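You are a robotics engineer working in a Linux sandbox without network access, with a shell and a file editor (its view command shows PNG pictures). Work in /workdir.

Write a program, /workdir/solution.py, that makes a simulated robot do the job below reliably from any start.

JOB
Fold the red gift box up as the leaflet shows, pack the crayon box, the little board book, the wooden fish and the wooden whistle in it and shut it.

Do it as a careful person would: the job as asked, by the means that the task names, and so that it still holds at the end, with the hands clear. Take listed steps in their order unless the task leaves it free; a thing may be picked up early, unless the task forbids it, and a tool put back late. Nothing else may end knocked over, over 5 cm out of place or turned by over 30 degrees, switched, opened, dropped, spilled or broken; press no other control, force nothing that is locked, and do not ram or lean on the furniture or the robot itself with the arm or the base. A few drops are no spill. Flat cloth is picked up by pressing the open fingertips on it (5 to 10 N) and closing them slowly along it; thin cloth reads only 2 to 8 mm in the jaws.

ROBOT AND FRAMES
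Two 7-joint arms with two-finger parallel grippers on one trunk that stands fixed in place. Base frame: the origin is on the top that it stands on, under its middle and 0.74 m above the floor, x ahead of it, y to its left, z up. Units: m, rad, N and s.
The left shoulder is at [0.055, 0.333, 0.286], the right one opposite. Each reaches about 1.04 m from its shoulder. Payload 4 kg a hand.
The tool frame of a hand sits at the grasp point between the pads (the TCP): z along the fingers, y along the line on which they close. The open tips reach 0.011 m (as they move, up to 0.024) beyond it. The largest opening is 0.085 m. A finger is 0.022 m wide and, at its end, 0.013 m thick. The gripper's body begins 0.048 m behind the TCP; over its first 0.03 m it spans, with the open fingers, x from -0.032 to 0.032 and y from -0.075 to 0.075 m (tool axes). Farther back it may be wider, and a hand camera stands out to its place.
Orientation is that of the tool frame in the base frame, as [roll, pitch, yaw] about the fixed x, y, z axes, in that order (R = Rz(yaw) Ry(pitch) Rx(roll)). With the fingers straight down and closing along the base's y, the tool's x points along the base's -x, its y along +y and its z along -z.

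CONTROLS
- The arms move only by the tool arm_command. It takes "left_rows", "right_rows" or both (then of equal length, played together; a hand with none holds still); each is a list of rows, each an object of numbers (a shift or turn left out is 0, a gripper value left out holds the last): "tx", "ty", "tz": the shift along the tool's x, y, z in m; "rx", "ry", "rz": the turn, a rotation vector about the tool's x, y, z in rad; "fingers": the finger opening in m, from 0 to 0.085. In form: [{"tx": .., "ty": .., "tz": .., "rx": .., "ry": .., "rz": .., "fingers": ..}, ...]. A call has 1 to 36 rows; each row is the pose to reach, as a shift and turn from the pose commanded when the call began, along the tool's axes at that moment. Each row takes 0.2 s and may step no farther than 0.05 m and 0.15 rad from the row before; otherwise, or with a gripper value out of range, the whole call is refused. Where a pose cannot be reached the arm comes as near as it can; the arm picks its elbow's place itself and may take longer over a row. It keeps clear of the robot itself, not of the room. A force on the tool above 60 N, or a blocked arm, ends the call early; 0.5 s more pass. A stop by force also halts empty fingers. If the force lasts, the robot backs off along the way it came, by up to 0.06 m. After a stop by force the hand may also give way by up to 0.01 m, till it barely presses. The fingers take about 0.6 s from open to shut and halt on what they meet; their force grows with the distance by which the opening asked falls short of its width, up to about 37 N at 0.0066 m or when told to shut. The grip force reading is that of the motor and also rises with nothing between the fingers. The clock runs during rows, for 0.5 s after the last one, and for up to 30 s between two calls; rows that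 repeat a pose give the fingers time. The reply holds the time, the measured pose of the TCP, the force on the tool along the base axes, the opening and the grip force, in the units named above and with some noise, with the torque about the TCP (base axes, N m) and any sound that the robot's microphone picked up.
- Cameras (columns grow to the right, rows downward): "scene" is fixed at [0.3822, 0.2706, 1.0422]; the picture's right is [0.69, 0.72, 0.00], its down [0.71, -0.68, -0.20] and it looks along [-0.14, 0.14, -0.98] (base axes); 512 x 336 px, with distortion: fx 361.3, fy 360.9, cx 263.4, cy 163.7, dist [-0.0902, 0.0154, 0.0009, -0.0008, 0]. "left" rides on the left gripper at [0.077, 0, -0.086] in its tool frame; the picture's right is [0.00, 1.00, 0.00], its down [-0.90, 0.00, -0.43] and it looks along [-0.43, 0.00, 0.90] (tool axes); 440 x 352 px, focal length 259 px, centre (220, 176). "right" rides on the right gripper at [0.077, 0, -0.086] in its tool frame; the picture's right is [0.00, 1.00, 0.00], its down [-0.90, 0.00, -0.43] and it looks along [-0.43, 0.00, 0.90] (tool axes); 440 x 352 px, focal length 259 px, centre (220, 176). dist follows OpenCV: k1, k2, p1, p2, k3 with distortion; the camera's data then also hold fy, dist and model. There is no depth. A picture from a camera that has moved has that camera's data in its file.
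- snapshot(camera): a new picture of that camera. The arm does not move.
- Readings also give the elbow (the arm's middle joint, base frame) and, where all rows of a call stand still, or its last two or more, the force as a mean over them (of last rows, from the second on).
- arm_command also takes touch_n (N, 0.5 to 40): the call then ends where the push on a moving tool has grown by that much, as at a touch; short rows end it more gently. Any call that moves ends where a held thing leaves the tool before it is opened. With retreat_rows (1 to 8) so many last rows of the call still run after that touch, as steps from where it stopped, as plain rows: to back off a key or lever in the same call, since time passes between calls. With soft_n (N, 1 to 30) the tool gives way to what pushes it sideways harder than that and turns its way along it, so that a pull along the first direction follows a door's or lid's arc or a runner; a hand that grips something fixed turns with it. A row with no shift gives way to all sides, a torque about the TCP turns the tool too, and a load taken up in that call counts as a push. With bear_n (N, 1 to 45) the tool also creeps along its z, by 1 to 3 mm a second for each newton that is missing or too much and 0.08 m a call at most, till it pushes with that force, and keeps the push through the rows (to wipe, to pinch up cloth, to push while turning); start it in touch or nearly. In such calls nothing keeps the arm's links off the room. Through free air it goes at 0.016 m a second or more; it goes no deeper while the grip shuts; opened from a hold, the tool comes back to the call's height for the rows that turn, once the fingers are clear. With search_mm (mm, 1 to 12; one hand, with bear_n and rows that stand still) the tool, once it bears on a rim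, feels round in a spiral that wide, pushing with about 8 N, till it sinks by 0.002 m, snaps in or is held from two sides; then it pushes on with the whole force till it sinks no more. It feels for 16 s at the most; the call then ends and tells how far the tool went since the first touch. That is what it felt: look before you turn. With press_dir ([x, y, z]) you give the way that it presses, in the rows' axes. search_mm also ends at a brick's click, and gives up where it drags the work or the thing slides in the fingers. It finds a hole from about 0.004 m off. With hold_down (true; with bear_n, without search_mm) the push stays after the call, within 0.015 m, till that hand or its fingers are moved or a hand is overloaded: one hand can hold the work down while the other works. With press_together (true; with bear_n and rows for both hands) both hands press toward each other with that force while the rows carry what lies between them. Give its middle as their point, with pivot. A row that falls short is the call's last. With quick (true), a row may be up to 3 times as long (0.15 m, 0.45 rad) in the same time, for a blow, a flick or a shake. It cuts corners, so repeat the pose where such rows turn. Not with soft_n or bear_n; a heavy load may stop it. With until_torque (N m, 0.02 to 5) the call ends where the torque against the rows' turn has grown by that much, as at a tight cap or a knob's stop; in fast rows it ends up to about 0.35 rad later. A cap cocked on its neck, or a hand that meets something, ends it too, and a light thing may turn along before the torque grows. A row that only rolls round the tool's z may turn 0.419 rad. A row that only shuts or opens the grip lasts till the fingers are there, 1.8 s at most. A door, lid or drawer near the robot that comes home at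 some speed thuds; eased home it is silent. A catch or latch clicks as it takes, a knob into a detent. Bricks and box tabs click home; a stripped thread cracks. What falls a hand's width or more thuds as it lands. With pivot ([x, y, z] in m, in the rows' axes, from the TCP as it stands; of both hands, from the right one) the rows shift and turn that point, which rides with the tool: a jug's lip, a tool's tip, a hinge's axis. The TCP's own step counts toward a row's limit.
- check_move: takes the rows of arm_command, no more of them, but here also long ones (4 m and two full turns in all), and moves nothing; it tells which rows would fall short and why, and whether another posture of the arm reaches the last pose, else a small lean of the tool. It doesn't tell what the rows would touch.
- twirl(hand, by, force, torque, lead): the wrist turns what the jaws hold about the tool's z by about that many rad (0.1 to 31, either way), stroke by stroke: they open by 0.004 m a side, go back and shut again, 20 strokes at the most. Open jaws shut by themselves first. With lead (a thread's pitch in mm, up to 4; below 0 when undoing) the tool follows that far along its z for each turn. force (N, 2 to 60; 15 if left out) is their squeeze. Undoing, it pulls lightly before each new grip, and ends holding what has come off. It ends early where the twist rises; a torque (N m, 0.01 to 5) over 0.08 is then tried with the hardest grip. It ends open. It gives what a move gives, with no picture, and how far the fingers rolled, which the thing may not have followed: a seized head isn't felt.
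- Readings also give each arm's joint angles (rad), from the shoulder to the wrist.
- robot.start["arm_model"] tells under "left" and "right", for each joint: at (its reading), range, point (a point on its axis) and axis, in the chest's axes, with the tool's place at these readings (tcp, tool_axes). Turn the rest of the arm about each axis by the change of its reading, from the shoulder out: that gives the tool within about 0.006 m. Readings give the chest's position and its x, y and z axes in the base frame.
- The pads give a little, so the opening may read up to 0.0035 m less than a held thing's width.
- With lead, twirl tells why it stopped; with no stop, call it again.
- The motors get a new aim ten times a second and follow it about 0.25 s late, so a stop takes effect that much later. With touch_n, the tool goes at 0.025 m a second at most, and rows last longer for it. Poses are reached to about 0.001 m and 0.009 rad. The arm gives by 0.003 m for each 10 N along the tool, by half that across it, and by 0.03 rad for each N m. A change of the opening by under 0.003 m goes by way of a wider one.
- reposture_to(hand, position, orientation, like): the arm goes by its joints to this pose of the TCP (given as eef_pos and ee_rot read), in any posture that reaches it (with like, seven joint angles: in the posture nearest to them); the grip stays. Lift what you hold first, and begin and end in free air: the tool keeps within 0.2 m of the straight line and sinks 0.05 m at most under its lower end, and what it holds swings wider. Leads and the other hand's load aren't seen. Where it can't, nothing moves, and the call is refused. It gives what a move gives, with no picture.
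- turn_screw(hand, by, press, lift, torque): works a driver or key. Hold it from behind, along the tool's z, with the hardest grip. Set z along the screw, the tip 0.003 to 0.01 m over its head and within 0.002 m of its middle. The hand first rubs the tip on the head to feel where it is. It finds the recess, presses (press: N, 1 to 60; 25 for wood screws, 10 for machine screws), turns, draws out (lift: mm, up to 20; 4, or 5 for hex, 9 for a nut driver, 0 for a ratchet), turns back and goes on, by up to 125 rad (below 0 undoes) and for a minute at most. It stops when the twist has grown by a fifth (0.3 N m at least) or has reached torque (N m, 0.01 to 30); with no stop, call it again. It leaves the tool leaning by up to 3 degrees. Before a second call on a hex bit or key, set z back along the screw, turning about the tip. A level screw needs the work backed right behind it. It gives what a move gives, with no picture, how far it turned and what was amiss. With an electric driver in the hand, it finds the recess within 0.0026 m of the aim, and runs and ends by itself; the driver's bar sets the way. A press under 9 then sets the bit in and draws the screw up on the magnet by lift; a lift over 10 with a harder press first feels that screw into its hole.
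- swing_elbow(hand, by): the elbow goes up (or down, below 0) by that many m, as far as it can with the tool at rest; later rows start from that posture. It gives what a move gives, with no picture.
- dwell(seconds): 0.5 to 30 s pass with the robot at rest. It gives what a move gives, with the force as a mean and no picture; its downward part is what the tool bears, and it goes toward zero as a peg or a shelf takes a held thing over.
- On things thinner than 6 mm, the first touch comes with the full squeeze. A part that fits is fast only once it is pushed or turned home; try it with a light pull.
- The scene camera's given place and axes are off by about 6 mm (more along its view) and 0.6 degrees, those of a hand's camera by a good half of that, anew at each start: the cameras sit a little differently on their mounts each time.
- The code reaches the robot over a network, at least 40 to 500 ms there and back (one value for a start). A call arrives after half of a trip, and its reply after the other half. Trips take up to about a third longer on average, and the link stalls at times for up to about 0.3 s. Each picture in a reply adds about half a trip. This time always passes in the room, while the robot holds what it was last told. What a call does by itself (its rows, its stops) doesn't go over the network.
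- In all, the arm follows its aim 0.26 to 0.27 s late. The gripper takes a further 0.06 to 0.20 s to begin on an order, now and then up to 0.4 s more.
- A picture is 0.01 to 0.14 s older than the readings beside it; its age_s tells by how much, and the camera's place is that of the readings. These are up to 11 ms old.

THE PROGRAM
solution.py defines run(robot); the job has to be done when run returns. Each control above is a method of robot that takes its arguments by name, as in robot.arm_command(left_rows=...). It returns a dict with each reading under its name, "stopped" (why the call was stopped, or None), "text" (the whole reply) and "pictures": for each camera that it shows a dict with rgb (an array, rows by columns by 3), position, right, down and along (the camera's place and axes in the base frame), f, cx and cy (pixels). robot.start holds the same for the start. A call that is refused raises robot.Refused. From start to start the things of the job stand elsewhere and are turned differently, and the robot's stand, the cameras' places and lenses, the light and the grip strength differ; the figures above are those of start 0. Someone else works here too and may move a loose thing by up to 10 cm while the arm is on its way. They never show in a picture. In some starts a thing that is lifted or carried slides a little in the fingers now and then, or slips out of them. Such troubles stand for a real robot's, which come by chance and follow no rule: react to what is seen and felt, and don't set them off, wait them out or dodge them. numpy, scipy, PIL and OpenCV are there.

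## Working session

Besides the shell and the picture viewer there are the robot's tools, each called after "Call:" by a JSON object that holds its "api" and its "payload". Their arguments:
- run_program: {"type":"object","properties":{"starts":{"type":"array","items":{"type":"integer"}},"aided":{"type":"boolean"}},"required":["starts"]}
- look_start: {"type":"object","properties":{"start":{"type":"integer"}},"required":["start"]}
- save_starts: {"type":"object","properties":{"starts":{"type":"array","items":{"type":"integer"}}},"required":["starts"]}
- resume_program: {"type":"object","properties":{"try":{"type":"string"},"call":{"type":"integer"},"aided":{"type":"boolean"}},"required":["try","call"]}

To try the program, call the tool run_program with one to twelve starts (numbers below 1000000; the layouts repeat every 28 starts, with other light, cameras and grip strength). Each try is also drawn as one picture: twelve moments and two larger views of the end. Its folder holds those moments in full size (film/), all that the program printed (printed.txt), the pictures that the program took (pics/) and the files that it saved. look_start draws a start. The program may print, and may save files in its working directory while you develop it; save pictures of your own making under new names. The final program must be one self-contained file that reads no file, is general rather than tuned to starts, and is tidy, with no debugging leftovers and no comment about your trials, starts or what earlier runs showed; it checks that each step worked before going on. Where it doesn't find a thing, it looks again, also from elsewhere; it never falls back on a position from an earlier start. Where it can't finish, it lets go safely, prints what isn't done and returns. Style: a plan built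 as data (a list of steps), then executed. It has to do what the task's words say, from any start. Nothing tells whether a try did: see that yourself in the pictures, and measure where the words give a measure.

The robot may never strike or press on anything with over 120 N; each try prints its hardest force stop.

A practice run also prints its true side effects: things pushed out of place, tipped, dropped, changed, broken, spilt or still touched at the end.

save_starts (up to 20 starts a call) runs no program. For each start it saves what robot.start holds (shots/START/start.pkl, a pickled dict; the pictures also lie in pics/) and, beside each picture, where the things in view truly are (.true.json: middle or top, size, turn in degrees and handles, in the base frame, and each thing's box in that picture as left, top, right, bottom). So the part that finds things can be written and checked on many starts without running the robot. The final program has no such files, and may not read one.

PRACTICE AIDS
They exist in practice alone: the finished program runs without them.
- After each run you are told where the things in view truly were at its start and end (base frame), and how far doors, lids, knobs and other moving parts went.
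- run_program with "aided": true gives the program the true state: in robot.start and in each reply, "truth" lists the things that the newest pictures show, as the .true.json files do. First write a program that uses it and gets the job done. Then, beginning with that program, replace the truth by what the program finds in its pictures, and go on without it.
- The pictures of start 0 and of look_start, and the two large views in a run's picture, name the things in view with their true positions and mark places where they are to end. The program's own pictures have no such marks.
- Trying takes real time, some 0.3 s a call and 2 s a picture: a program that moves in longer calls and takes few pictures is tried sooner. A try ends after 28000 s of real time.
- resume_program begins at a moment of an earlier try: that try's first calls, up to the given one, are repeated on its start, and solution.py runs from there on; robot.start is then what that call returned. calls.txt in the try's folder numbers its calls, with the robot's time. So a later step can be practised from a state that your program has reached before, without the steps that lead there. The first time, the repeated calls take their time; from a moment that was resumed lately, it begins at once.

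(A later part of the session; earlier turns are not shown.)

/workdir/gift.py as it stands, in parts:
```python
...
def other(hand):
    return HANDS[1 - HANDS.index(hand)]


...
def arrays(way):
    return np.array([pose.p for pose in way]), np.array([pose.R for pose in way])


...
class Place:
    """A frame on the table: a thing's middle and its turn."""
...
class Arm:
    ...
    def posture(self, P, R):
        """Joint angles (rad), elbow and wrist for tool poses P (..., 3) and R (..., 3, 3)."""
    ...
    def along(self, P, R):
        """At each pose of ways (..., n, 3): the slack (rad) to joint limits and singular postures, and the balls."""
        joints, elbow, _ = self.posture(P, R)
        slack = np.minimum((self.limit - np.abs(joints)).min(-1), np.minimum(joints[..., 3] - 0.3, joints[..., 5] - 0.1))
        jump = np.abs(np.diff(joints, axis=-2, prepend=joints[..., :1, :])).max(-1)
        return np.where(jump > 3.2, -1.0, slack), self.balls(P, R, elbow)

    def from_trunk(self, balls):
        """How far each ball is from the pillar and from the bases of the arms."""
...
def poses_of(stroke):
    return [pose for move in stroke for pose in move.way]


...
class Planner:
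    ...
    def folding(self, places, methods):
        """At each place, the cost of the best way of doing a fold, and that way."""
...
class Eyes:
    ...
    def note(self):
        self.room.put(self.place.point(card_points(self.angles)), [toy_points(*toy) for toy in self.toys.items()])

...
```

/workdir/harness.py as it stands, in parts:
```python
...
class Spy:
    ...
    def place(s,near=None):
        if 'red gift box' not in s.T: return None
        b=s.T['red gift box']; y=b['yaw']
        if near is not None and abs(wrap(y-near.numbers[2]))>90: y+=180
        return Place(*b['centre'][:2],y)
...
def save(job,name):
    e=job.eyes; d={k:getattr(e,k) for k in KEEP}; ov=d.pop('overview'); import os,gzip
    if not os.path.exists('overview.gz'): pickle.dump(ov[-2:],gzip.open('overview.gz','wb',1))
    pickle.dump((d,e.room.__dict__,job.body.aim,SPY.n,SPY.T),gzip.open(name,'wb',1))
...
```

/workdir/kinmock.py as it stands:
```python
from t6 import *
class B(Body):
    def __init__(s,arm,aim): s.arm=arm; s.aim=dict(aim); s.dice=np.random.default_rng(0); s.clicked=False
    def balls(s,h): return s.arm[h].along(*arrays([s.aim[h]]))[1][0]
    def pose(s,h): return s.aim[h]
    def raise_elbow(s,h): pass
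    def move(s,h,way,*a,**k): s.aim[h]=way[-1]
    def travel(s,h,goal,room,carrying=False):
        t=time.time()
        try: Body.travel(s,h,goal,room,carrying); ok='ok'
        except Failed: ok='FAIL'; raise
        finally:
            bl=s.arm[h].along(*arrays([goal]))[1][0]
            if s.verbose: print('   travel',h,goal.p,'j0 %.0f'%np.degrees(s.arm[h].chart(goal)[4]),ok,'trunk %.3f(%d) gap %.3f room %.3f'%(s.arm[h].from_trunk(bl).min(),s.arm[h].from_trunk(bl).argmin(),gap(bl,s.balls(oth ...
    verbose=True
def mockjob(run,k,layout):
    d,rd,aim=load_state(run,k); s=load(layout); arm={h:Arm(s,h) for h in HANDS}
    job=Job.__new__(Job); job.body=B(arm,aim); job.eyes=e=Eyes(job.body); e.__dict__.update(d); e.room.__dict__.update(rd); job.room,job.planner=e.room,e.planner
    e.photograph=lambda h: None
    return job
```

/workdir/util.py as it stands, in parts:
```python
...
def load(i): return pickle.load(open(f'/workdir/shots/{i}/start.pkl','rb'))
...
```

Call:
{"api": "run_program", "payload": {"starts": [81], "aided": true}}

```text
start 81: the program ran to its end; ended at 42 s after 14 calls; force stops 0; side effects: none; picture: runs/068_start81/film.png
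truly, at the start (base frame, m): red gift box middle [0.257, -0.177, 0.002], turned 74.0 degrees; crayon box middle [0.049, 0.139, 0.009], turned 146.0 degrees; red gift box inside top [0.253, -0.176, 0.003], turned 74.0 degrees; little board book middle [0.229, 0.32, 0.009], turned -158.0 degrees; wooden fish middle [0.233, 0.184, 0.009], turned 62.0 degrees; wooden whistle middle [0.319, 0.193, 0.009], turned 38.0 degrees; red gift box right front ear middle [0.374, -0.085, 0.002], turned to -0.0 degrees (shut 90.0, open 0.0); red gift box right outer wall middle [0.293, -0.054, 0.002], turned to -0.0 degrees (shut 90.0, open 0.0); red gift box right wall top middle [0.302, -0.022, 0.002], turned to 0.0 degrees (shut 90.0, open 0.0); red gift box right inner wall middle [0.311, 0.009, 0.002], turned to 0.0 degrees (shut 90.0, open 0.0); red gift box front wall middle [0.342, -0.201, 0.002], turned to 0.0 degrees (shut 90.0, open 0.0); red gift box right back ear middle [0.207, -0.036, 0.002], turned to 0.0 degrees (shut 90.0, open 0.0); red gift box back wall middle [0.172, -0.152, 0.002], turned to -0.0 degrees (shut 90.0, open 0.0); red gift box right lid wing middle [0.118, -0.023, 0.002], turned to 0.0 degrees (shut 90.0, open 0.0); red gift box left front ear middle [0.307, -0.317, 0.002], turned to -0.0 degrees (shut 90.0, open 0.0); red gift box left outer wall middle [0.222, -0.3, 0.002], turned to -0.0 degrees (shut 90.0, open 0.0)
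truly, at the end (base frame, m): red gift box middle [0.257, -0.177, 0.002], turned 74.0 degrees; crayon box middle [0.049, 0.139, 0.009], turned 146.0 degrees; red gift box inside top [0.253, -0.176, 0.003], turned 74.0 degrees; little board book middle [0.229, 0.32, 0.009], turned -158.0 degrees; wooden fish middle [0.233, 0.184, 0.009], turned 62.0 degrees; wooden whistle middle [0.319, 0.193, 0.009], turned 38.0 degrees; red gift box right front ear middle [0.374, -0.085, 0.002], turned to -0.0 degrees (shut 90.0, open 0.0); red gift box right outer wall middle [0.293, -0.054, 0.002], turned to -0.0 degrees (shut 90.0, open 0.0); red gift box right wall top middle [0.302, -0.022, 0.002], turned to 0.0 degrees (shut 90.0, open 0.0); red gift box right inner wall middle [0.311, 0.009, 0.002], turned to 0.0 degrees (shut 90.0, open 0.0); red gift box front wall middle [0.342, -0.201, 0.002], turned to 0.0 degrees (shut 90.0, open 0.0); red gift box right back ear middle [0.207, -0.036, 0.002], turned to 0.0 degrees (shut 90.0, open 0.0); red gift box back wall middle [0.172, -0.152, 0.002], turned to -0.0 degrees (shut 90.0, open 0.0); red gift box right lid wing middle [0.118, -0.023, 0.002], turned to 0.0 degrees (shut 90.0, open 0.0); red gift box left front ear middle [0.307, -0.317, 0.002], turned to -0.0 degrees (shut 90.0, open 0.0); red gift box left outer wall middle [0.222, -0.3, 0.002], turned to -0.0 degrees (shut 90.0, open 0.0)
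truly, parts that move: red gift box right front ear turns from 90 (shut) to 0 (open) degrees: -0 at the start, -0 to -0 on the way, -0 at the end; red gift box right outer wall turns from 90 (shut) to 0 (open) degrees: -0 at the start, -0 to -0 on the way, -0 at the end; red gift box right wall top turns from 90 (shut) to 0 (open) degrees: 0 at the start, 0 to 0 on the way, 0 at the end; red gift box right inner wall turns from 90 (shut) to 0 (open) degrees: 0 at the start, 0 to 0 on the way, 0 at the end; red gift box front wall turns from 90 (shut) to 0 (open) degrees: 0 at the start, 0 to 0 on the way, 0 at the end; red gift box right back ear turns from 90 (shut) to 0 (open) degrees: 0 at the start, 0 to 0 on the way, 0 at the end; red gift box back wall turns from 90 (shut) to 0 (open) degrees: -0 at the start, -0 to -0 on the way, -0 at the end; red gift box right lid wing turns from 90 (shut) to 0 (open) degrees: 0 at the start, 0 to 0 on the way, 0 at the end
arm_com [ 2.43 -0.8   1.39  1.47  0.8   1.76  2.23] [ 0.56  0.26 -0.2   1.49  0.05  1.4   2.38] [0.48 0.27 0.34]
arm_com [ 2.43 -0.8   1.4   1.47  0.8   1.76  2.23] [ 0.56  0.25 -0.2   1.47  0.05  1.43  2.38] [0.48 0.27 0.34]
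arm_com [ 2.4  -0.66  1.56  1.48  0.66  1.65  1.63] [ 0.56  0.25 -0.2   1.47  0.05  1.43  2.38] [0.47 0.27 0.34]
arm_com [ 2.44 -0.47  1.88  1.48  0.45  1.52  0.73] [ 0.56  0.25 -0.2   1.47  0.05  1.43  2.38] [0.48 0.27 0.34]
arm_com [ 2.58 -0.36  2.19  1.47  0.3   1.47 -0.24] [ 0.56  0.25 -0.2   1.47  0.05  1.43  2.38] [0.48 0.27 0.34]
arm_com [ 2.7  -0.32  2.39  1.46  0.22  1.45 -1.31] [ 0.56  0.25 -0.2   1.47  0.05  1.43  2.38] [0.48 0.27 0.34]
arm_com [ 2.7  -0.31  2.4   1.46  0.21  1.45 -2.42] [ 0.56  0.25 -0.2   1.47  0.05  1.43  2.38] [0.48 0.27 0.34]
arm_com [ 2.7  -0.31  2.4   1.46  0.21  1.45 -2.42] [ 0.58  0.25 -0.18  1.47  0.04  1.43  2.22] [0.48 0.27 0.34]
arm_com [ 2.7  -0.31  2.4   1.46  0.21  1.45 -2.42] [ 0.68  0.24 -0.03  1.48  0.    1.42  1.13] [0.48 0.27 0.34]
arm_com [ 2.7  -0.31  2.4   1.46  0.21  1.45 -2.42] [ 0.8   0.24  0.11  1.48 -0.02  1.43  0.03] [0.48 0.27 0.34]
arm_com [ 2.7  -0.31  2.4   1.46  0.21  1.45 -2.42] [ 0.93  0.24  0.3   1.48 -0.08  1.44 -1.05] [0.48 0.27 0.34]
arm_com [ 2.7  -0.31  2.4   1.46  0.21  1.45 -2.42] [ 1.05  0.24  0.45  1.49 -0.1   1.43 -2.16] [0.48 0.27 0.34]
swing_e [ 2.75 -0.3   2.48  1.46  0.18  1.44 -2.39] [ 1.05  0.24  0.45  1.49 -0.1   1.43 -2.16] [0.48 0.27 0.34]
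left [ 0.1409  0.2635  0.      1.4377 -0.0041  1.4391  2.2624]
repostu [-0.55  1.   -1.97  1.41  1.01  1.99  3.06] [ 1.05  0.24  0.45  1.49 -0.1   1.43 -2.16] [0.48 0.27 0.34]
time_s: 42.4
left_eef_pos: [0.4773, 0.2691, 0.3419]
left_ee_rot: [-3.136, 0.003, 2.12]
left_contact_force: [0.1, -0.3, -0.1]
left_torque: [-0.03, 0.04, 0.0]
left_opening: 0.0851
left_finger_force: 0.0
left_joint angles: [-0.552, 1.0, -1.967, 1.408, 1.011, 1.988, 3.063]
left_elbow: [0.3539, 0.5279, 0.518]
right_eef_pos: [0.3701, -0.0613, 0.3398]
right_ee_rot: [3.142, -0.001, -1.557]
right_contact_force: [0.0, -0.2, -0.3]
right_torque: [-0.01, -0.03, -0.01]
right_opening: 0.0853
right_finger_force: 0.0
right_joint angles: [1.054, 0.244, 0.45, 1.491, -0.105, 1.433, -2.157]
right_elbow: [0.1146, -
right [-0.7147  0.2384  0.      1.478  -0.001   1.4256 -2.2718]
```

Call:
{"api": "save_starts", "payload": {"starts": [281,287,300,304,305,306,307,309,315,328,332,333,334,335,286,314,294,298,299,302]}}

```text
shots/281: start.pkl, pics/000_scene.true.json, pics/000_right.true.json, pics/000_left.true.json
shots/287: start.pkl, pics/000_scene.true.json, pics/000_right.true.json, pics/000_left.true.json
shots/300: start.pkl, pics/000_scene.true.json, pics/000_right.true.json, pics/000_left.true.json
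shots/304: start.pkl, pics/000_scene.true.json, pics/000_right.true.json, pics/000_left.true.json
shots/305: start.pkl, pics/000_scene.true.json, pics/000_right.true.json, pics/000_left.true.json
shots/306: start.pkl, pics/000_scene.true.json, pics/000_right.true.json, pics/000_left.true.json
shots/307: start.pkl, pics/000_scene.true.json, pics/000_right.true.json, pics/000_left.true.json
shots/309: start.pkl, pics/000_scene.true.json, pics/000_right.true.json, pics/000_left.true.json
shots/315: start.pkl, pics/000_scene.true.json, pics/000_right.true.json, pics/000_left.true.json
shots/328: start.pkl, pics/000_scene.true.json, pics/000_right.true.json, pics/000_left.true.json
shots/332: start.pkl, pics/000_scene.true.json, pics/000_right.true.json, pics/000_left.true.json
shots/333: start.pkl, pics/000_scene.true.json, pics/000_right.true.json, pics/000_left.true.json
shots/334: start.pkl, pics/000_scene.true.json, pics/000_right.true.json, pics/000_left.true.json
shots/335: start.pkl, pics/000_scene.true.json, pics/000_right.true.json, pics/000_left.true.json
shots/286: start.pkl, pics/000_scene.true.json, pics/000_right.true.json, pics/000_left.true.json
shots/314: start.pkl, pics/000_scene.true.json, pics/000_right.true.json, pics/000_left.true.json
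shots/294: start.pkl, pics/000_scene.true.json, pics/000_right.true.json, pics/000_left.true.json
shots/298: start.pkl, pics/000_scene.true.json, pics/000_right.true.json, pics/000_left.true.json
shots/299: start.pkl, pics/000_scene.true.json, pics/000_right.true.json, pics/000_left.true.json
shots/302: start.pkl, pics/000_scene.true.json, pics/000_right.true.json, pics/000_left.true.json
```

```bash
cd /workdir; python - <<'E'
import pickle,numpy as np,os
np.set_printoptions(precision=2,suppress=True,linewidth=200)
for k in sorted(map(int,os.listdir('shots'))):
    if k<100: continue
    s=pickle.load(open(f'shots/{k}/start.pkl','rb'))
    print(k,k%28,np.array(s['left_joint angles']),np.array(s['right_joint angles']),np.array(s['left_eef_pos']),np.array(s['right_eef_pos']))
print(s['arm_model']['right']['axis'][0],s['arm_model']['left']['axis'][0])
E
ls runs/068_start81 runs/068_start81/pics; cat runs/068_start81/calls.txt | head -3
```

```text
281 1 [-0.5   0.72 -1.26  1.4   0.68  1.5   2.41] [-0.    0.34 -0.67  1.43  0.21  1.44  2.47] [0.53 0.26 0.28] [ 0.44 -0.14  0.33]
286 6 [ 0.95  0.38  0.18  1.28 -0.07  1.49  2.37] [-0.07  0.37  0.66  1.48 -0.23  1.37 -2.4 ] [ 0.38 -0.02  0.34] [ 0.45 -0.55  0.3 ]
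287 7 [-0.1   0.24 -0.61  1.55  0.14  1.4   2.62] [-0.2   0.31 -0.8   1.58  0.22  1.35  2.52] [0.42 0.18 0.33] [ 0.42 -0.18  0.31]
294 14 [-0.18  0.34  0.53  1.42 -0.17  1.43 -2.43] [ 0.91  0.48  0.02  1.33 -0.01  1.33  2.25] [0.44 0.56 0.33] [0.37 0.06 0.28]
298 18 [-0.04  0.19  0.39  1.57 -0.07  1.4  -2.71] [ 0.83  0.42 -0.    1.46  0.    1.26  2.31] [0.42 0.46 0.34] [0.38 0.02 0.26]
299 19 [-0.19  0.26  0.51  1.47 -0.13  1.44 -2.44] [ 0.91  0.46  0.03  1.16 -0.02  1.53  2.26] [0.41 0.55 0.34] [0.37 0.06 0.34]
300 20 [-0.81  0.54 -1.38  1.61  0.54  1.43  2.52] [ 0.59  0.28 -0.19  1.55  0.06  1.31  2.36] [0.45 0.3  0.3 ] [ 0.37 -0.05  0.3 ]
302 22 [ 0.12  0.23  0.56  1.69 -0.13  1.26 -2.67] [ 0.88  0.41  0.05  1.31 -0.02  1.43  2.31] [0.43 0.46 0.29] [0.38 0.03 0.32]
304 24 [ 0.27  0.2   0.63  1.76 -0.13  1.22 -2.75] [ 0.65  0.26 -0.1   1.47  0.03  1.41  2.39] [0.42 0.42 0.28] [ 0.37 -0.05  0.33]
305 25 [-0.33  0.38 -0.7   1.54  0.25  1.31  2.74] [ 0.22  0.46 -0.52  1.5   0.23  1.25  2.38] [0.48 0.26 0.29] [ 0.45 -0.09  0.26]
306 26 [-0.04  0.36 -0.71  1.53  0.24  1.33  2.45] [-0.7   0.65 -1.44  1.56  0.64  1.5   2.38] [0.44 0.14 0.3 ] [ 0.47 -0.28  0.3 ]
307 27 [ 0.12  0.44  0.62  1.47 -0.26  1.31 -2.62] [ 0.19  0.43 -0.52  1.48  0.22  1.29  2.4 ] [0.51 0.46 0.27] [ 0.45 -0.09  0.27]
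309 1 [-0.59  0.5  -1.44  1.59  0.5   1.49  2.27] [-0.29  0.55 -0.94  1.45  0.44  1.37  2.48] [0.41 0.2  0.33] [ 0.5  -0.21  0.28]
314 6 [ 0.91  0.45  0.04  1.18 -0.02  1.52  2.27] [ 0.41  0.23  0.95  1.68 -0.19  1.33 -2.56] [ 0.37 -0.06  0.34] [ 0.41 -0.46  0.31]
315 7 [-0.04  0.25 -0.55  1.59  0.13  1.33  2.62] [-0.49  0.32 -1.12  1.57  0.29  1.43  2.5 ] [0.42 0.18 0.31] [ 0.41 -0.2   0.34]
328 20 [ 2.33 -0.58  1.4   1.66  0.57  1.58  2.19] [ 0.45  0.48 -0.27  1.4   0.13  1.27  2.41] [0.4  0.23 0.34] [ 0.46 -0.05  0.26]
332 24 [-0.81  0.49 -1.36  1.55  0.48  1.49  2.58] [ 0.59  0.28 -0.17  1.56  0.05  1.3   2.37] [0.45 0.31 0.33] [ 0.37 -0.05  0.3 ]
333 25 [-0.67  0.36 -1.3   1.67  0.35  1.39  2.46] [ 0.03  0.36 -0.64  1.5   0.22  1.35  2.46] [0.4  0.23 0.32] [ 0.44 -0.13  0.3 ]
334 26 [-0.04  0.37 -0.75  1.45  0.25  1.42  2.43] [-0.41  0.61 -0.95  1.48  0.5   1.31  2.55] [0.44 0.13 0.33] [ 0.52 -0.26  0.25]
335 27 [ 0.61  0.48  1.11  1.36 -0.43  1.55 -2.68] [ 0.35  0.5  -0.39  1.49  0.2   1.2   2.38] [0.51 0.36 0.34] [ 0.46 -0.06  0.23]
[0.0, 0.0, 1.0] [0.0, 0.0, -1.0]
runs/068_start81:
calls.txt
film
film.png
log.txt
pics
printed.txt
solution.py
trace.txt

runs/068_start81/pics:
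000_left.json
000_left.png
000_right.json
000_right.png
000_scene.json
000_scene.png
1 1.1 s arm_command
2 1.9 s arm_command
3 3.8 s arm_command
```

```bash
cd /workdir; sed -n 560,628p runs/066_start73/calls.txt | awk '{printf "%s:%s:%s  ", $1,$2,substr($4,1,5)} END {print ""}'; ls runs/066_start73/pics | grep png | tail -16 | tr '\n' ' '; echo; echo; sed -n '/STEP 13/,$p' runs/067_start73/log.txt | cut -c1-170; awk -F'[][]' '$2>=560' runs/067_start73/trace.txt
```

```text
560:1631.9:arm_c  561:1633.1:swing  562:1634.0:arm_c  563:1634.2:snaps  564:1635.8:arm_c  565:1638.5:arm_c  566:1639.8:arm_c  567:1640.7:arm_c  568:1643.8:arm_c  569:1644.8:swing  570:1646.1:arm_c  571:1647.4:arm_c  572:1651.5:arm_c  573:1653.5:arm_c  574:1654.9:arm_c  575:1656.0:arm_c  576:1659.6:arm_c  577:1660.8:swing  578:1666.5:arm_c  579:1672.1:dwell  580:1675.2:arm_c  581:1678.4:arm_c  582:1679.5:arm_c  583:1680.5:arm_c  584:1682.6:arm_c  585:1689.6:arm_c  586:1691.8:arm_c  587:1692.0:snaps  588:1698.0:arm_c  589:1698.2:snaps  590:1727.6:arm_c  591:1734.0:arm_c  592:1734.8:arm_c  593:1735.0:snaps  594:1736.8:arm_c  595:1739.5:arm_c  596:1740.8:arm_c  597:1744.8:arm_c  598:1745.7:arm_c  599:1747.0:arm_c  600:1748.5:arm_c  601:1752.5:arm_c  602:1753.4:arm_c  603:1757.2:arm_c  604:1757.4:snaps  605:1762.2:arm_c  606:1762.4:snaps  607:1767.0:arm_c  608:1768.3:swing  609:1774.2:arm_c  610:1775.4:swing  611:1780.7:arm_c  612:1781.7:swing  613:1786.2:arm_c  614:1787.1:arm_c  615:1789.2:arm_c  616:1790.6:arm_c  617:1793.3:arm_c  618:1794.7:arm_c  619:1796.8:arm_c  620:1807.5:dwell  621:1808.6:arm_c  622:1811.2:arm_c  623:1813.4:arm_c  624:1814.5:arm_c  625:1816.5:arm_c  626:1822.7:arm_c  627:1822.8:snaps  628:1829.6:arm_c  
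617_right.png 642_left.png 644_left.png 649_right.png 660_left.png 662_right.png 683_right.png 686_left.png 706_left.png 708_right.png 715_left.png 717_left.png 721_right.png 729_left.png 731_left.png 734_right.png 

[534] STEP 13 fold the tuck flap
[534]   destination 0.07 right 4 -> [   0.3301    0.1029 -164.6653] (11s)
[537]   check_box q=0.98 d=[1.1 5.1] 0.0 err(u,v,yaw) -0.5 -0.8 0.3 
[540]   nip right 0.0027 
[550]       fit q=0.99 mis=7892 
[550]   look [   0.33     0.103 -164.842] err(u,v,yaw) 0.1 -0.2 0.2 |  | T  
[550]   bring_box [   0.3298    0.1031 -164.8422] left cost 0.01 lying 0.05 (14s)
[555]   check_box q=0.97 d=[-0.9  2.5] -1.2 err(u,v,yaw) 0.1 -0.2 0.2 
[558]   nip right 0.0028 
[562]   nip left 0.0034 
[569]   wait 5 bw=84 l=10 tf=112 
[580]       fit q=1.00 mis=8470 
[580]       fit q=1.00 mis=8481 
[580]       fit q=1.00 mis=8427 t=21
[580]   look [   0.329    0.103 -164.708] err(u,v,yaw) 0.1 -0.1 0.3 |  | T tf=65 
[580] END 13 True cpu 19 pics 96 t 1746
[580] STEP 14 shut the lid
[580]   destination 0.37 right 9 -> [  0.2788   0.0531 -84.7083] (15s)
[583]   check_box q=0.96 d=[0.8 3.9] 0.6 err(u,v,yaw) 0.1 -0.1 0.3 
[586]   nip right 0.0026 
[595]       fit q=0.99 mis=9524 
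[595]   look [  0.279   0.051 -84.687] err(u,v,yaw) 0.6 -0.2 0.3 |  | T  
[595]   bring_box [  0.2788   0.0514 -84.6867] right cost 0.37 lying 0.00 (18s)
[606]   wait 10 bw=91 l=90 tf=89 
[613]       fit q=1.00 mis=1376 l=83
[613]       fit q=1.00 mis=2723 l=81
[613]       fit q=0.79 mis=5232 t=92 l=24
[613]   look [  0.277   0.051 -84.821] err(u,v,yaw) 0.3 -0.0 0.2 | l=83 | T  
[613] END 14 True cpu 21 pics 101 t 1860
[560] l -61 56 249 o40.0 F(1 -1 0) Fo(1 1 7)   0.1 -0.2 0.2
[561] l -35 57 193 o40.3 F(0 -1 1) Fo(0 1 7)   0.4 0.8 0.2
[562] l -34 56 191 o3.4 F(0 0 1) Fo(0 1 6) l=-1  0.4 0.8 0.2
[563] l -36 68 180 o3.4 F(3 -2 0) Fo(-2 2 7) tf=75  0.8 -1.4 0.2
[564] l -36 63 187 o2.7 F(0 0 1) Fo(-1 1 6) l=2 tf=46  1.1 -0.4 0.2
[565] l -35 62 189 o40.1 F(1 -1 -2) Fo(0 2 7) tf=36  0.1 -0.2 0.2
[566] l -57 30 221 o40.1 F(-1 0 0) Fo(-1 1 6) bw=84  0.1 -0.2 0.2
[567] l -30 87 246 o36.1 F(1 1 1) Fo(-1 1 6)   0.1 -0.2 0.2
[568] l -31 53 156 o36.9 F(-1 0 7) Fo(0 0 4) l=10 tf=110  -0.8 0.1 0.2
[569] l -31 53 155 o36.9 F(-1 -1 6) Fo(1 0 5) tf=112  -0.8 0.1 0.2
[570] l -30 65 246 o36.1 F(0 0 -1) Fo(-1 2 6) l=2 tf=65  -0.8 0.1 0.2
[571] l -164 -78 318 o36.1 F(-1 0 1) Fo(0 0 6)   -0.8 0.1 0.2
[572] r 61 -59 36 o2.6 F(1 -1 3) Fo(1 0 0)   -0.8 0.1 0.2
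[573] r 60 -58 35 o34.3 F(0 0 0) Fo(0 0 0)   -0.8 0.1 0.2
[574] r 80 -58 144 o34.3 F(0 0 0) Fo(0 1 0)   -0.8 0.1 0.2
[576] r 52 347 317 o34.3 F(1 -1 0) Fo(0 0 0)   -0.8 0.1 0.2
[577] l -68 -1 297 o36.1 F(1 1 0) Fo(0 0 0)   -0.8 0.1 0.2
[579] l 68 -0 298 o36.1 F(0 0 0) Fo(-1 0 0)   -0.8 0.1 0.2
[581] l -39 -287 316 o36.1 F(-1 -1 0) Fo(-1 0 0)   0.1 -0.1 0.3
[582] r -34 -60 144 o34.3 F(1 -1 0) Fo(0 1 0)   0.1 -0.1 0.3
[584] r -36 -58 83 o34.3 F(0 1 0) Fo(0 0 0)   0.1 -0.1 0.3
[585] r -34 -59 36 o34.3 F(-1 1 1) Fo(-1 0 0)   0.1 -0.1 0.3
[586] r -34 -60 35 o2.6 F(0 0 0) Fo(0 0 -1)   -0.6 1.1 -0.7
[587] r 113 -9 35 o3.3 F(1 0 3) Fo(0 0 -1)   -46.6 54.1 -79.7
[588] r -34 -59 35 o3.0 F(0 1 2) Fo(-1 0 0)   -1.1 -0.1 0.3
[589] r -34 -59 35 o33.5 F(-1 0 1) Fo(0 0 1)   -1.1 -0.1 0.3
[590] r -35 -57 144 o33.5 F(-1 0 0) Fo(0 -1 0)   -1.1 -0.1 0.3
[591] r 123 -21 273 o33.5 F(0 -1 0) Fo(0 0 -1)   -1.1 -0.1 0.3
[592] r 123 -12 277 o33.5 F(-1 -1 -2) Fo(1 0 0)   -1.1 -0.1 0.3
[594] l -71 9 297 o36.1 F(-1 0 0) Fo(0 -1 0)   -1.1 -0.1 0.3
[596] l -275 46 315 o36.1 F(0 0 0) Fo(1 -1 -1)   0.6 -0.2 0.3
[597] r -2 66 235 o36.1 F(0 0 0) Fo(1 1 0)   0.6 -0.2 0.3
[598] r -0 7 143 o36.8 F(-1 1 2) Fo(0 0 0) bw=91 l=21 tf=112  0.6 -0.2 0.3
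[599] l 2 129 61 o60.2 F(0 0 0) Fo(0 0 2)   0.6 -0.2 0.3
[600] l -1 130 58 o60.2 F(1 0 -1) Fo(-1 0 3)   0.6 -0.2 0.3
[601] l -0 70 37 o60.2 F(0 1 0) Fo(0 0 3)   0.6 -0.2 0.3
[602] r 1 -27 74 o50.9 F(2 0 2) Fo(0 1 0) l=70 tf=106  -0.6 -2.1 0.3
[603] r 1 -33 79 o61.9 F(0 1 3) Fo(0 1 0) tf=103  -0.4 -0.1 0.3
[604] r 2 -41 80 o75.4 F(1 0 0) Fo(1 0 0) l=72  -0.2 1.9 0.3
[605] r -1 -42 61 o75.7 F(2 0 3) Fo(0 0 0) l=89 tf=90  -0.2 1.9 0.3
[606] r -1 -43 60 o75.3 F(1 0 3) Fo(0 1 0)   -0.2 1.9 0.3
[607] r -1 -43 69 o75.3 F(0 0 0) Fo(1 0 -1)   -0.2 1.9 0.3
[608] r 1 -43 139 o75.3 F(0 0 1) Fo(0 0 0)   -0.2 1.9 0.3
[609] l -1 129 57 o60.2 F(0 -1 0) Fo(0 -1 0)   -0.2 1.9 0.3
[610] r 125 -12 284 o75.3 F(0 -1 0) Fo(-1 0 0)   -0.2 1.9 0.3
[612] l -70 7 303 o60.2 F(-1 0 0) Fo(0 0 0)   -0.2 1.9 0.3
```

```bash
cd /workdir; sed -n 595,613p runs/067_start73/calls.txt | awk '{printf "%s:%.1f:%s  ", $1,$2-p,substr($4,1,5); p=$2} END {print ""}'; sed -n 606,650p runs/066_start73/calls.txt | awk '{printf "%s:%.1f:%s  ", $1,$2-p,substr($4,1,5); p=$2} END {print ""}'; ls runs/066_start73/pics | grep png | tail -22 | tr '\n' ' '; python - <<'E'
from PIL import Image
import glob
f=sorted(glob.glob('/workdir/runs/066_start73/pics/*.png'))[-14:-6]
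print(f)
W=Image.new('RGB',(440*4,352*2))
for k,n in enumerate(f): W.paste(Image.open(n),(440*(k%4),352*(k//4)))
W.save('/workdir/v/a.png')
E
```

```text
595:1802.0:snaps  596:4.6:arm_c  597:7.9:arm_c  598:5.2:arm_c  599:3.6:arm_c  600:0.9:arm_c  601:2.1:arm_c  602:3.4:arm_c  603:1.1:arm_c  604:1.4:arm_c  605:2.1:arm_c  606:10.6:dwell  607:1.1:arm_c  608:1.1:arm_c  609:1.2:arm_c  610:7.6:arm_c  611:0.2:snaps  612:4.0:arm_c  613:0.2:snaps  
606:1762.4:snaps  607:4.6:arm_c  608:1.3:swing  609:5.9:arm_c  610:1.2:swing  611:5.3:arm_c  612:1.0:swing  613:4.5:arm_c  614:0.9:arm_c  615:2.1:arm_c  616:1.4:arm_c  617:2.7:arm_c  618:1.4:arm_c  619:2.1:arm_c  620:10.7:dwell  621:1.1:arm_c  622:2.6:arm_c  623:2.2:arm_c  624:1.1:arm_c  625:2.0:arm_c  626:6.2:arm_c  627:0.1:snaps  628:6.8:arm_c  629:0.2:snaps  630:18.7:arm_c  631:1.7:swing  632:5.8:arm_c  633:5.3:arm_c  634:1.5:swing  635:3.4:arm_c  636:2.0:arm_c  637:1.4:arm_c  638:2.7:arm_c  639:2.2:arm_c  640:2.6:arm_c  641:10.7:dwell  642:1.2:arm_c  643:1.8:arm_c  644:1.1:arm_c  645:4.0:arm_c  646:0.9:arm_c  647:1.0:arm_c  648:5.8:arm_c  649:0.2:snaps  650:4.8:arm_c  
567_right.png 593_left.png 596_left.png 599_right.png 609_left.png 611_left.png 617_right.png 642_left.png 644_left.png 649_right.png 660_left.png 662_right.png 683_right.png 686_left.png 706_left.png 708_right.png 715_left.png 717_left.png 721_right.png 729_left.png 731_left.png 734_right.png ['/workdir/runs/066_start73/pics/644_left.png', '/workdir/runs/066_start73/pics/649_right.png', '/workdir/runs/066_start73/pics/660_left.png', '/workdir/runs/066_start73/pics/662_right.png', '/workdir/runs/066_start73/pics/683_right.png', '/workdir/runs/066_start73/pics/686_left.png', '/workdir/runs/066_start73/pics/706_left.png', '/workdir/runs/066_start73/pics/708_right.png']
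```

View /workdir/v/a.png

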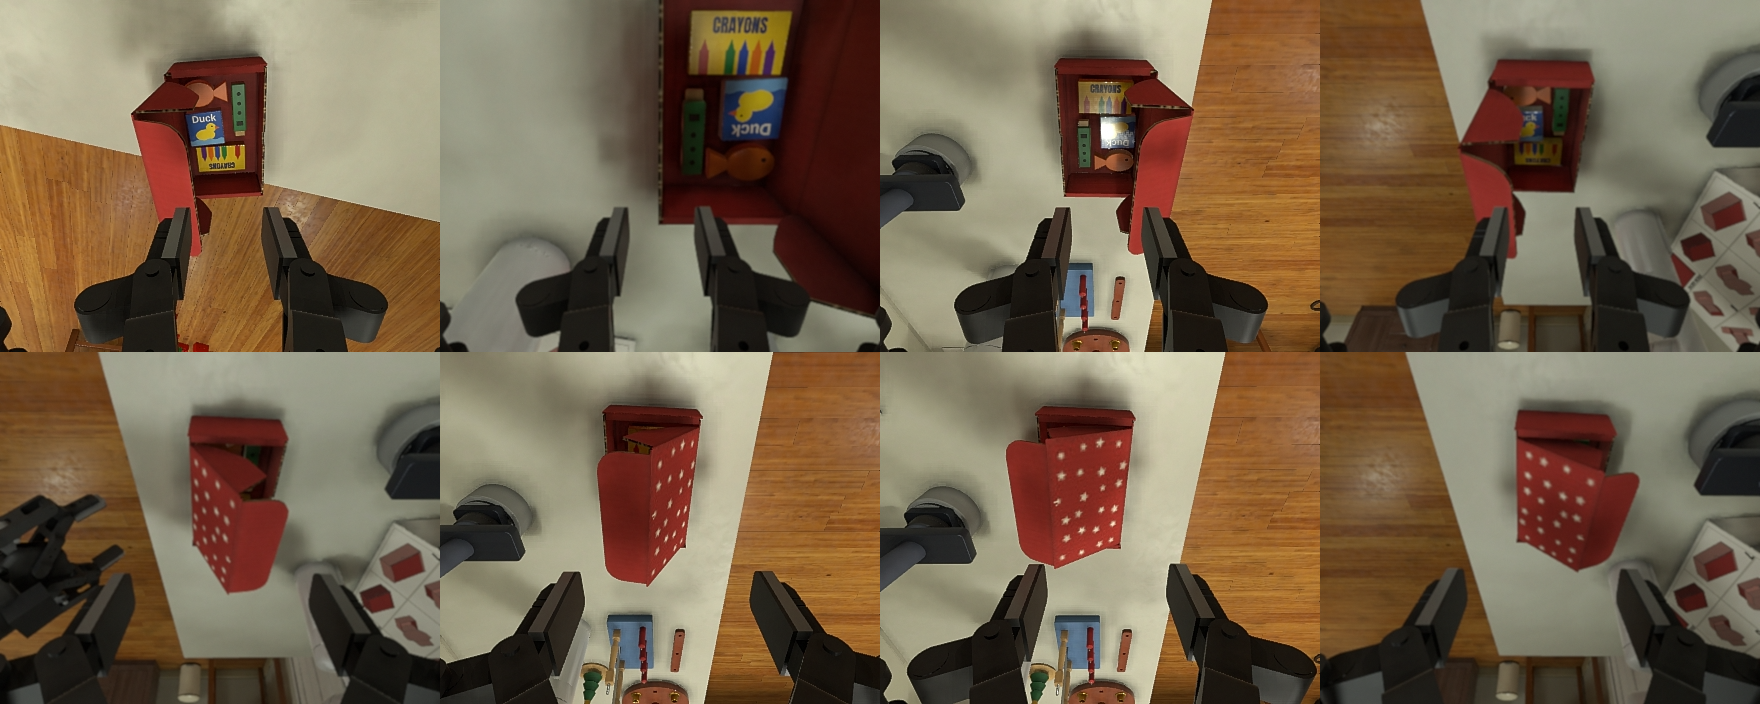

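```bash
cd /workdir; ls runs/067_start73/pics | grep png | tail -8 | tr '\n' ' '; grep snap runs/067_start73/calls.txt | tail -8 | tr '\n' ' '; echo; grep -c STOP runs/067_start73/trace.txt; grep -h "STOP" runs/06[47]*/log.txt | sed 's/\[[0-9]*\]//; s/row [0-9]*/row N/' | sort | uniq -c | sort -rn | head; cat parts/1_geometry.py | sed -n 20,172p
```

```text
610_right.png 634_left.png 636_left.png 639_right.png 649_right.png 651_left.png 668_right.png 670_left.png 555 1680.2 s snapshot 578 1740.1 s snapshot 580 1746.3 s snapshot 583 1775.0 s snapshot 593 1798.0 s snapshot 595 1802.0 s snapshot 611 1856.1 s snapshot 613 1860.3 s snapshot 
6
     26     STOP stopped in row N (right hand): the held thing left the tool; the commanded pose is now the measured one
      9     STOP stopped in row N (left hand): the held thing left the tool; the commanded pose is now the measured one
HANDS = ("left", "right")
OPEN = 0.085
Pose = namedtuple("Pose", "p R opening")


class Failed(Exception):
    """Something could not be done."""


class Blocked(Failed):
    """A hand could not get to a place, though it met nothing."""


def vec(*numbers):
    return np.array(numbers, float)


def norm(v):
    return np.sqrt(np.einsum("...i,...i", v, v))


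def unit(v):
    return v / np.maximum(norm(v), 1e-12)[..., None]


def cos(degrees):
    return np.cos(np.radians(degrees))


def sin(degrees):
    return np.sin(np.radians(degrees))


def wrap(degrees):
    return (degrees + 180.0) % 360.0 - 180.0


def heading(degrees):
    return vec(cos(degrees), sin(degrees), 0)


def matrix(vectors):
    """The rotations of rotation vectors (..., 3) in rad."""
    vectors = np.array(vectors, float)
    return Rotation.from_rotvec(vectors.reshape(-1, 3)).as_matrix().reshape(*vectors.shape, 3)


def rotvec(R):
    return Rotation.from_matrix(R).as_rotvec()


def turn(axis, degrees):
    return matrix(np.radians(degrees)[..., None] * axis)


def other(hand):
    return HANDS[1 - HANDS.index(hand)]


def tool(camera_side, toward=X, lean=0.0):
    """Tool axes: the fingers down, the camera on the given side, the wrist then leaned toward a direction."""
    return turn(unit(np.cross(Z, toward)), lean) @ np.stack([camera_side, np.cross(-Z, camera_side), -Z], 1)


def reach(opening):
    """How far the fingertips stand out beyond the TCP."""
    return np.sqrt(0.057 ** 2 - (opening / 2 - 0.0058) ** 2) - 0.0328


def tips(point, R, opening=0.0, edge=0):
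    """The pose with the middle of the fingertips, or their edge on the tool's +x or -x side, at a point."""
    return Pose(point - R @ vec(0.011 * edge, 0, reach(opening)), R, opening)


def finger_ends(pose, back=0.0):
    """The corners (4, 3) of the fingers' backs at their tips, or so far behind them."""
    return pose.p + np.array([(x, y * (pose.opening / 2 + 0.006), reach(pose.opening) - back) for x in (-0.011, 0.011) for y in (-1, 1)]) @ pose.R.T


def shifted(pose, by):
    return pose._replace(p=pose.p + by)


def raised(pose, by=0.08):
    return shifted(pose, by * Z)


def drawn_back(pose, by):
    return shifted(pose, -by * pose.R[:, 2])


def opened(pose, opening):
    return pose._replace(opening=opening)


def spun(way):
    """The same way with the camera on the other side."""
    return [pose._replace(R=pose.R * vec(-1, -1, 1)) for pose in way]


def arrays(way):
    return np.array([pose.p for pose in way]), np.array([pose.R for pose in way])


def densify(way, step=0.045, angle=0.135):
    """The poses along a way after its first, no farther apart than a step and an angle (rad)."""
    poses = []
    for a, b in zip(way, way[1:]):
        twist = rotvec(a.R.T @ b.R)
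        count = max(1, int(np.ceil(max(norm(b.p - a.p) / step, norm(twist) / angle))))
        poses += [Pose(a.p + (b.p - a.p) * t, a.R @ matrix(twist * t), b.opening) for t in np.arange(1, count + 1) / count]
    return poses


def thinned(way, step, angle):
    """A way without the poses that lie within a step and an angle (rad) of the one before."""
    kept = way[:1]
    for pose in way[1:-1]:
        if norm(pose.p - kept[-1].p) > step or norm(rotvec(kept[-1].R.T @ pose.R)) > angle:
            kept.append(pose)
    return kept + way[1:][-1:]


class Place:
    """A frame on the table: a thing's middle and its turn."""

    def __init__(self, x, y, yaw):
        self.numbers = vec(x, y, wrap(yaw))
        self.p, self.R = vec(x, y, 0), turn(Z, yaw)

    def point(self, local):
        return local @ self.R.T + self.p

    def local(self, point):
        return (point - self.p) @ self.R

    def pose(self, pose):
        return Pose(self.point(pose.p), self.R @ pose.R, pose.opening)

    def way(self, poses):
        return [self.pose(pose) for pose in poses]


def at_places(places, points):
    """Points (n, 3) of a thing's frame in the base frame, for each of its places (m, 3)."""
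    return points @ np.swapaxes(turn(Z, places[:, 2]), 1, 2) + (places * vec(1, 1, 0))[:, None]


def way_at_places(places, way):
    P, R = arrays(way)
    return at_places(places, P), turn(Z, places[:, 2])[:, None] @ R
```

```bash
cd /workdir; cat t6.py | head -30; cat > t11.py <<'E'
from kinmock import *
job=mockjob('067_start73',13,17); e=job.eyes; P=job.planner
step=PLAN[14]
for pl in ((0.2788,0.0514,-84.7),(0.249,0.065,-95),(0.253,0.075,-95)):
    e.place=Place(*pl); e.note()
    c,ch=P.folding(e.place.numbers[None],step.methods); ch=ch[0]; w=ch.worker; h=other(w)
    print(pl,c,w)
    hb=job.body.arm[h].along(*arrays(e.place.way(ch.hold.way[-1:])))[1]
    print(' holder J',job.body.arm[h].posture(*arrays(e.place.way(ch.hold.way[-1:])))[0])
    way=e.place.way(poses_of(ch.strokes[0])); sl,b=job.body.arm[w].along(*arrays(way)); J=job.body.arm[w].posture(*arrays(way))[0]
    for k in range(len(way)):
        g=gap(b[k],hb[0]); t=job.body.arm[w].from_trunk(b[k]); print('  ',k,np.round(way[k].p,3),'slack %.2f gap %.3f(%d) trunk %.3f(%d)'%(sl[k],g.min(),g.argmin(),t.min(),t.argmin()),np.round(J[k],2))
E
python t11.py
```

```text
from offline import *
import gzip,sys
def load_state(run,k):
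    d,rd,aim,n,T=pickle.load(gzip.open(f'runs/{run}/state_{k}.pkl','rb')); return d,rd,aim
def drawmap(room,cards,toys,name='v/a.png',res=0.002):
    pts=grid((-0.45,-0.95),(0.85,0.75),res); im=np.full(pts.shape[:2]+(3,),255,np.uint8)
    im[room.inside(pts)<0]=(190,150,110); im[room.from_others(pts)<0.005]=(120,120,120)
    px=lambda p:(int((p[1]+0.95)/res),int((p[0]+0.45)/res))
    for p in room.posts: cv2.circle(im,px(p),int(.05/res),(0,0,0),-1)
    for c,col in zip(cards,[(255,0,0),(255,150,0),(200,0,200),(0,160,160)]*9):
        for p in c: cv2.circle(im,px(p),1,col,-1)
    for t in toys:
        for p in t: cv2.circle(im,px(p),2,(0,150,0),-1)
    cv2.imwrite(name,im[::-1,::-1,::-1])
if __name__=='__main__':
    d,rd,aim=load_state('062_start6',1); s=load(6); arm={h:Arm(s,h) for h in HANDS}; room=Room(rd['posts']); room.__dict__.update(rd); pl=Planner(arm,room)
    A=d['angles']; P=d['place']; st=PLAN[2]; cards=[P.point(card_points(A))]
    room.put(cards[0],[])
    c,legs=pl.destination(P,A,states(A,st),lambda Q: pl.folding(Q,st.methods)); print(c,[(l[0],l[2][-1].numbers) for l in legs])
    cards+=[l[2][-1].point(card_points(A)) for l in legs]
    drawmap(room,cards,[toy_points(*t) for t in d['toys'].items()])
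(0.2788, 0.0514, -84.7) [0.368] right
 holder J [[-0.47   0.972  0.     1.436 -0.358  1.365  0.373]]
   0 [0.345 0.058 0.258] slack 0.79 gap -0.004(13) trunk 0.166(20) [0.94 0.45 0.   1.44 0.   1.25 0.73]
   1 [0.345 0.058 0.218] slack 0.90 gap 0.006(16) trunk 0.167(20) [0.94 0.48 0.   1.52 0.   1.14 0.73]
   2 [0.339 0.057 0.208] slack 0.94 gap 0.008(16) trunk 0.165(20) [0.95 0.48 0.   1.55 0.   1.11 0.72]
   3 [0.337 0.057 0.199] slack 0.96 gap 0.009(16) trunk 0.164(20) [0.95 0.49 0.   1.57 0.   1.08 0.71]
   4 [0.342 0.057 0.179] slack 0.59 gap -0.038(11) trunk 0.199(23) [0.78 0.73 0.   1.28 0.25 1.45 0.95]
   5 [0.333 0.056 0.179] slack 0.68 gap -0.032(11) trunk 0.193(22) [0.81 0.68 0.   1.36 0.22 1.36 0.92]
   6 [0.307 0.054 0.174] slack 0.94 gap 0.000(1) trunk 0.166(21) [0.94 0.53 0.   1.6  0.1  1.1  0.78]
   7 [0.283 0.052 0.165] slack 0.74 gap 0.025(1) trunk 0.127(19) [ 1.09  0.44  0.    1.79 -0.1   0.86  0.51]
   8 [0.279 0.051 0.153] slack 0.79 gap 0.021(1) trunk 0.144(20) [1.03 0.5  0.   1.74 0.04 0.93 0.66]
   9 [0.272 0.051 0.133] slack 0.77 gap 0.019(3) trunk 0.147(20) [1.02 0.53 0.   1.76 0.08 0.9  0.7 ]
   10 [0.262 0.05  0.12 ] slack 0.64 gap 0.035(3) trunk 0.120(19) [ 1.12  0.5   0.    1.88 -0.08  0.74  0.48]
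   11 [0.255 0.049 0.11 ] slack 0.53 gap 0.048(3) trunk 0.094(19) [ 1.21  0.49  0.    1.96 -0.27  0.63  0.23]
   12 [0.25  0.049 0.102] slack 0.48 gap 0.057(3) trunk 0.074(18) [ 1.28  0.5   0.    2.01 -0.46  0.58 -0.  ]
   13 [0.245 0.048 0.094] slack 0.45 gap 0.060(1) trunk 0.054(18) [ 1.35  0.52  0.    2.05 -0.64  0.55 -0.23]
   14 [0.244 0.048 0.096] slack 0.54 gap 0.050(1) trunk 0.105(19) [ 1.17  0.52  0.    1.94 -0.13  0.64  0.39]
   15 [0.239 0.048 0.094] slack 0.59 gap 0.049(1) trunk 0.115(4) [1.13 0.54 0.   1.91 0.   0.69 0.53]
   16 [0.237 0.048 0.088] slack 0.57 gap 0.046(1) trunk 0.113(4) [1.13 0.55 0.   1.92 0.   0.67 0.53]
   17 [0.236 0.047 0.082] slack 0.55 gap 0.044(1) trunk 0.112(4) [1.13 0.57 0.   1.92 0.   0.65 0.53]
   18 [0.236 0.047 0.077] slack 0.54 gap 0.042(1) trunk 0.112(4) [1.13 0.58 0.   1.93 0.   0.64 0.53]
   19 [0.236 0.047 0.073] slack 0.53 gap 0.040(1) trunk 0.112(4) [1.13 0.58 0.   1.93 0.   0.63 0.53]
   20 [0.236 0.047 0.083] slack 0.56 gap 0.045(1) trunk 0.112(4) [1.13 0.56 0.   1.92 0.   0.66 0.53]
   21 [0.236 0.047 0.153] slack 0.69 gap 0.062(16) trunk 0.116(19) [1.13 0.44 0.   1.84 0.   0.86 0.53]
(0.249, 0.065, -95) [0.531] right
 holder J [[-0.554  0.96   0.     1.469 -0.3    1.365  0.305]]
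   0 [0.315 0.059 0.258] slack 0.81 gap -0.009(13) trunk 0.154(20) [0.99 0.41 0.   1.5  0.   1.23 0.49]
   1 [0.315 0.059 0.218] slack 0.92 gap -0.015(16) trunk 0.153(20) [0.99 0.45 0.   1.58 0.   1.12 0.49]
   2 [0.309 0.06  0.208] slack 0.93 gap -0.012(16) trunk 0.151(20) [1.   0.45 0.   1.6  0.   1.08 0.48]
   3 [0.308 0.06  0.199] slack 0.91 gap -0.010(16) trunk 0.150(20) [1.   0.46 0.   1.62 0.   1.06 0.48]
   4 [0.312 0.059 0.179] slack 0.71 gap -0.050(11) trunk 0.197(22) [0.79 0.66 0.   1.43 0.31 1.33 0.81]
   5 [0.304 0.06  0.179] slack 0.78 gap -0.044(11) trunk 0.188(22) [0.84 0.61 0.   1.49 0.28 1.26 0.76]
   6 [0.278 0.062 0.174] slack 0.88 gap -0.012(16) trunk 0.153(20) [0.99 0.5  0.   1.65 0.12 1.05 0.56]
   7 [0.253 0.065 0.165] slack 0.75 gap 0.025(1) trunk 0.104(19) [ 1.18  0.45  0.    1.78 -0.11  0.89  0.24]
   8 [0.249 0.065 0.153] slack 0.77 gap 0.013(16) trunk 0.127(20) [1.1  0.49 0.   1.76 0.05 0.92 0.42]
   9 [0.242 0.066 0.133] slack 0.75 gap 0.018(16) trunk 0.129(20) [1.09 0.52 0.   1.78 0.1  0.88 0.46]
   10 [0.232 0.067 0.12 ] slack 0.66 gap 0.035(3) trunk 0.096(19) [ 1.2   0.51  0.    1.85 -0.09  0.76  0.22]
   11 [0.225 0.067 0.11 ] slack 0.61 gap 0.048(3) trunk 0.068(19) [ 1.3   0.52  0.    1.9  -0.27  0.71 -0.03]
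   12 [0.22  0.068 0.102] slack 0.59 gap 0.057(3) trunk 0.046(19) [ 1.38  0.54  0.    1.93 -0.42  0.69 -0.22]
   13 [0.216 0.068 0.094] slack 0.58 gap 0.060(1) trunk 0.027(18) [ 1.44  0.57  0.    1.95 -0.54  0.69 -0.39]
   14 [0.214 0.068 0.096] slack 0.58 gap 0.048(16) trunk 0.079(19) [ 1.26  0.55  0.    1.9  -0.14  0.68  0.12]
   15 [0.209 0.068 0.094] slack 0.60 gap 0.043(16) trunk 0.094(19) [1.21 0.56 0.   1.88 0.   0.7  0.27]
   16 [0.207 0.069 0.088] slack 0.58 gap 0.045(16) trunk 0.094(19) [1.22 0.57 0.   1.89 0.   0.68 0.27]
   17 [0.207 0.069 0.082] slack 0.57 gap 0.044(1) trunk 0.093(19) [1.22 0.58 0.   1.9  0.   0.67 0.26]
   18 [0.206 0.069 0.077] slack 0.55 gap 0.042(1) trunk 0.093(20) [1.22 0.59 0.   1.9  0.   0.65 0.26]
   19 [0.206 0.069 0.073] slack 0.54 gap 0.040(1) trunk 0.093(20) [1.22 0.6  0.   1.9  0.   0.64 0.26]
   20 [0.206 0.069 0.083] slack 0.57 gap 0.045(1) trunk 0.093(19) [1.22 0.58 0.   1.89 0.   0.67 0.26]
   21 [0.206 0.069 0.153] slack 0.71 gap 0.039(16) trunk 0.092(19) [1.22 0.45 0.   1.82 0.   0.87 0.26]
(0.253, 0.075, -95) [0.851] right
 holder J [[-0.534  0.957  0.     1.476 -0.288  1.365  0.291]]
   0 [0.319 0.069 0.258] slack 0.79 gap -0.013(11) trunk 0.152(20) [1.   0.44 0.   1.46 0.   1.25 0.49]
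   1 [0.319 0.069 0.218] slack 0.91 gap -0.019(16) trunk 0.152(20) [1.   0.47 0.   1.54 0.   1.13 0.49]
   2 [0.313 0.07  0.208] slack 0.94 gap -0.016(16) trunk 0.149(20) [1.01 0.48 0.   1.57 0.   1.1  0.48]
   3 [0.312 0.07  0.199] slack 0.95 gap -0.014(16) trunk 0.149(20) [1.01 0.48 0.   1.58 0.   1.07 0.47]
   4 [0.316 0.069 0.179] slack 0.69 gap -0.053(11) trunk 0.196(23) [0.8  0.68 0.   1.39 0.32 1.35 0.79]
   5 [0.308 0.07  0.179] slack 0.77 gap -0.046(11) trunk 0.186(22) [0.84 0.63 0.   1.45 0.28 1.27 0.75]
   6 [0.282 0.072 0.174] slack 0.92 gap -0.015(16) trunk 0.153(20) [1.   0.52 0.   1.61 0.12 1.07 0.55]
   7 [0.257 0.075 0.165] slack 0.78 gap 0.022(16) trunk 0.105(19) [ 1.18  0.47  0.    1.75 -0.11  0.9   0.24]
   8 [0.253 0.075 0.153] slack 0.81 gap 0.008(16) trunk 0.126(20) [1.1  0.51 0.   1.72 0.05 0.93 0.41]
   9 [0.246 0.076 0.133] slack 0.79 gap 0.014(16) trunk 0.128(20) [1.09 0.54 0.   1.74 0.1  0.89 0.46]
   10 [0.236 0.077 0.12 ] slack 0.68 gap 0.031(16) trunk 0.097(19) [ 1.2   0.53  0.    1.82 -0.08  0.78  0.22]
   11 [0.229 0.077 0.11 ] slack 0.62 gap 0.046(16) trunk 0.068(19) [ 1.3   0.54  0.    1.87 -0.27  0.72 -0.02]
   12 [0.224 0.078 0.102] slack 0.60 gap 0.057(3) trunk 0.046(19) [ 1.37  0.56  0.    1.89 -0.41  0.7  -0.21]
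   13 [0.22  0.078 0.094] slack 0.60 gap 0.060(1) trunk 0.028(19) [ 1.43  0.58  0.    1.91 -0.53  0.7  -0.37]
   14 [0.218 0.078 0.096] slack 0.60 gap 0.042(16) trunk 0.080(19) [ 1.26  0.56  0.    1.86 -0.13  0.7   0.12]
   15 [0.213 0.078 0.094] slack 0.62 gap 0.037(16) trunk 0.095(20) [1.21 0.57 0.   1.85 0.   0.72 0.27]
   16 [0.211 0.079 0.088] slack 0.60 gap 0.039(16) trunk 0.094(20) [1.22 0.58 0.   1.85 0.   0.7  0.27]
   17 [0.211 0.079 0.082] slack 0.59 gap 0.041(16) trunk 0.093(20) [1.22 0.59 0.   1.86 0.   0.69 0.27]
   18 [0.21  0.079 0.077] slack 0.57 gap 0.042(1) trunk 0.092(20) [1.22 0.61 0.   1.86 0.   0.67 0.26]
   19 [0.21  0.079 0.073] slack 0.56 gap 0.040(1) trunk 0.092(20) [1.22 0.61 0.   1.87 0.   0.66 0.26]
   20 [0.21  0.079 0.083] slack 0.59 gap 0.040(16) trunk 0.093(20) [1.22 0.59 0.   1.86 0.   0.69 0.26]
   21 [0.21  0.079 0.153] slack 0.75 gap 0.033(16) trunk 0.092(19) [1.22 0.47 0.   1.78 0.   0.89 0.26]
```

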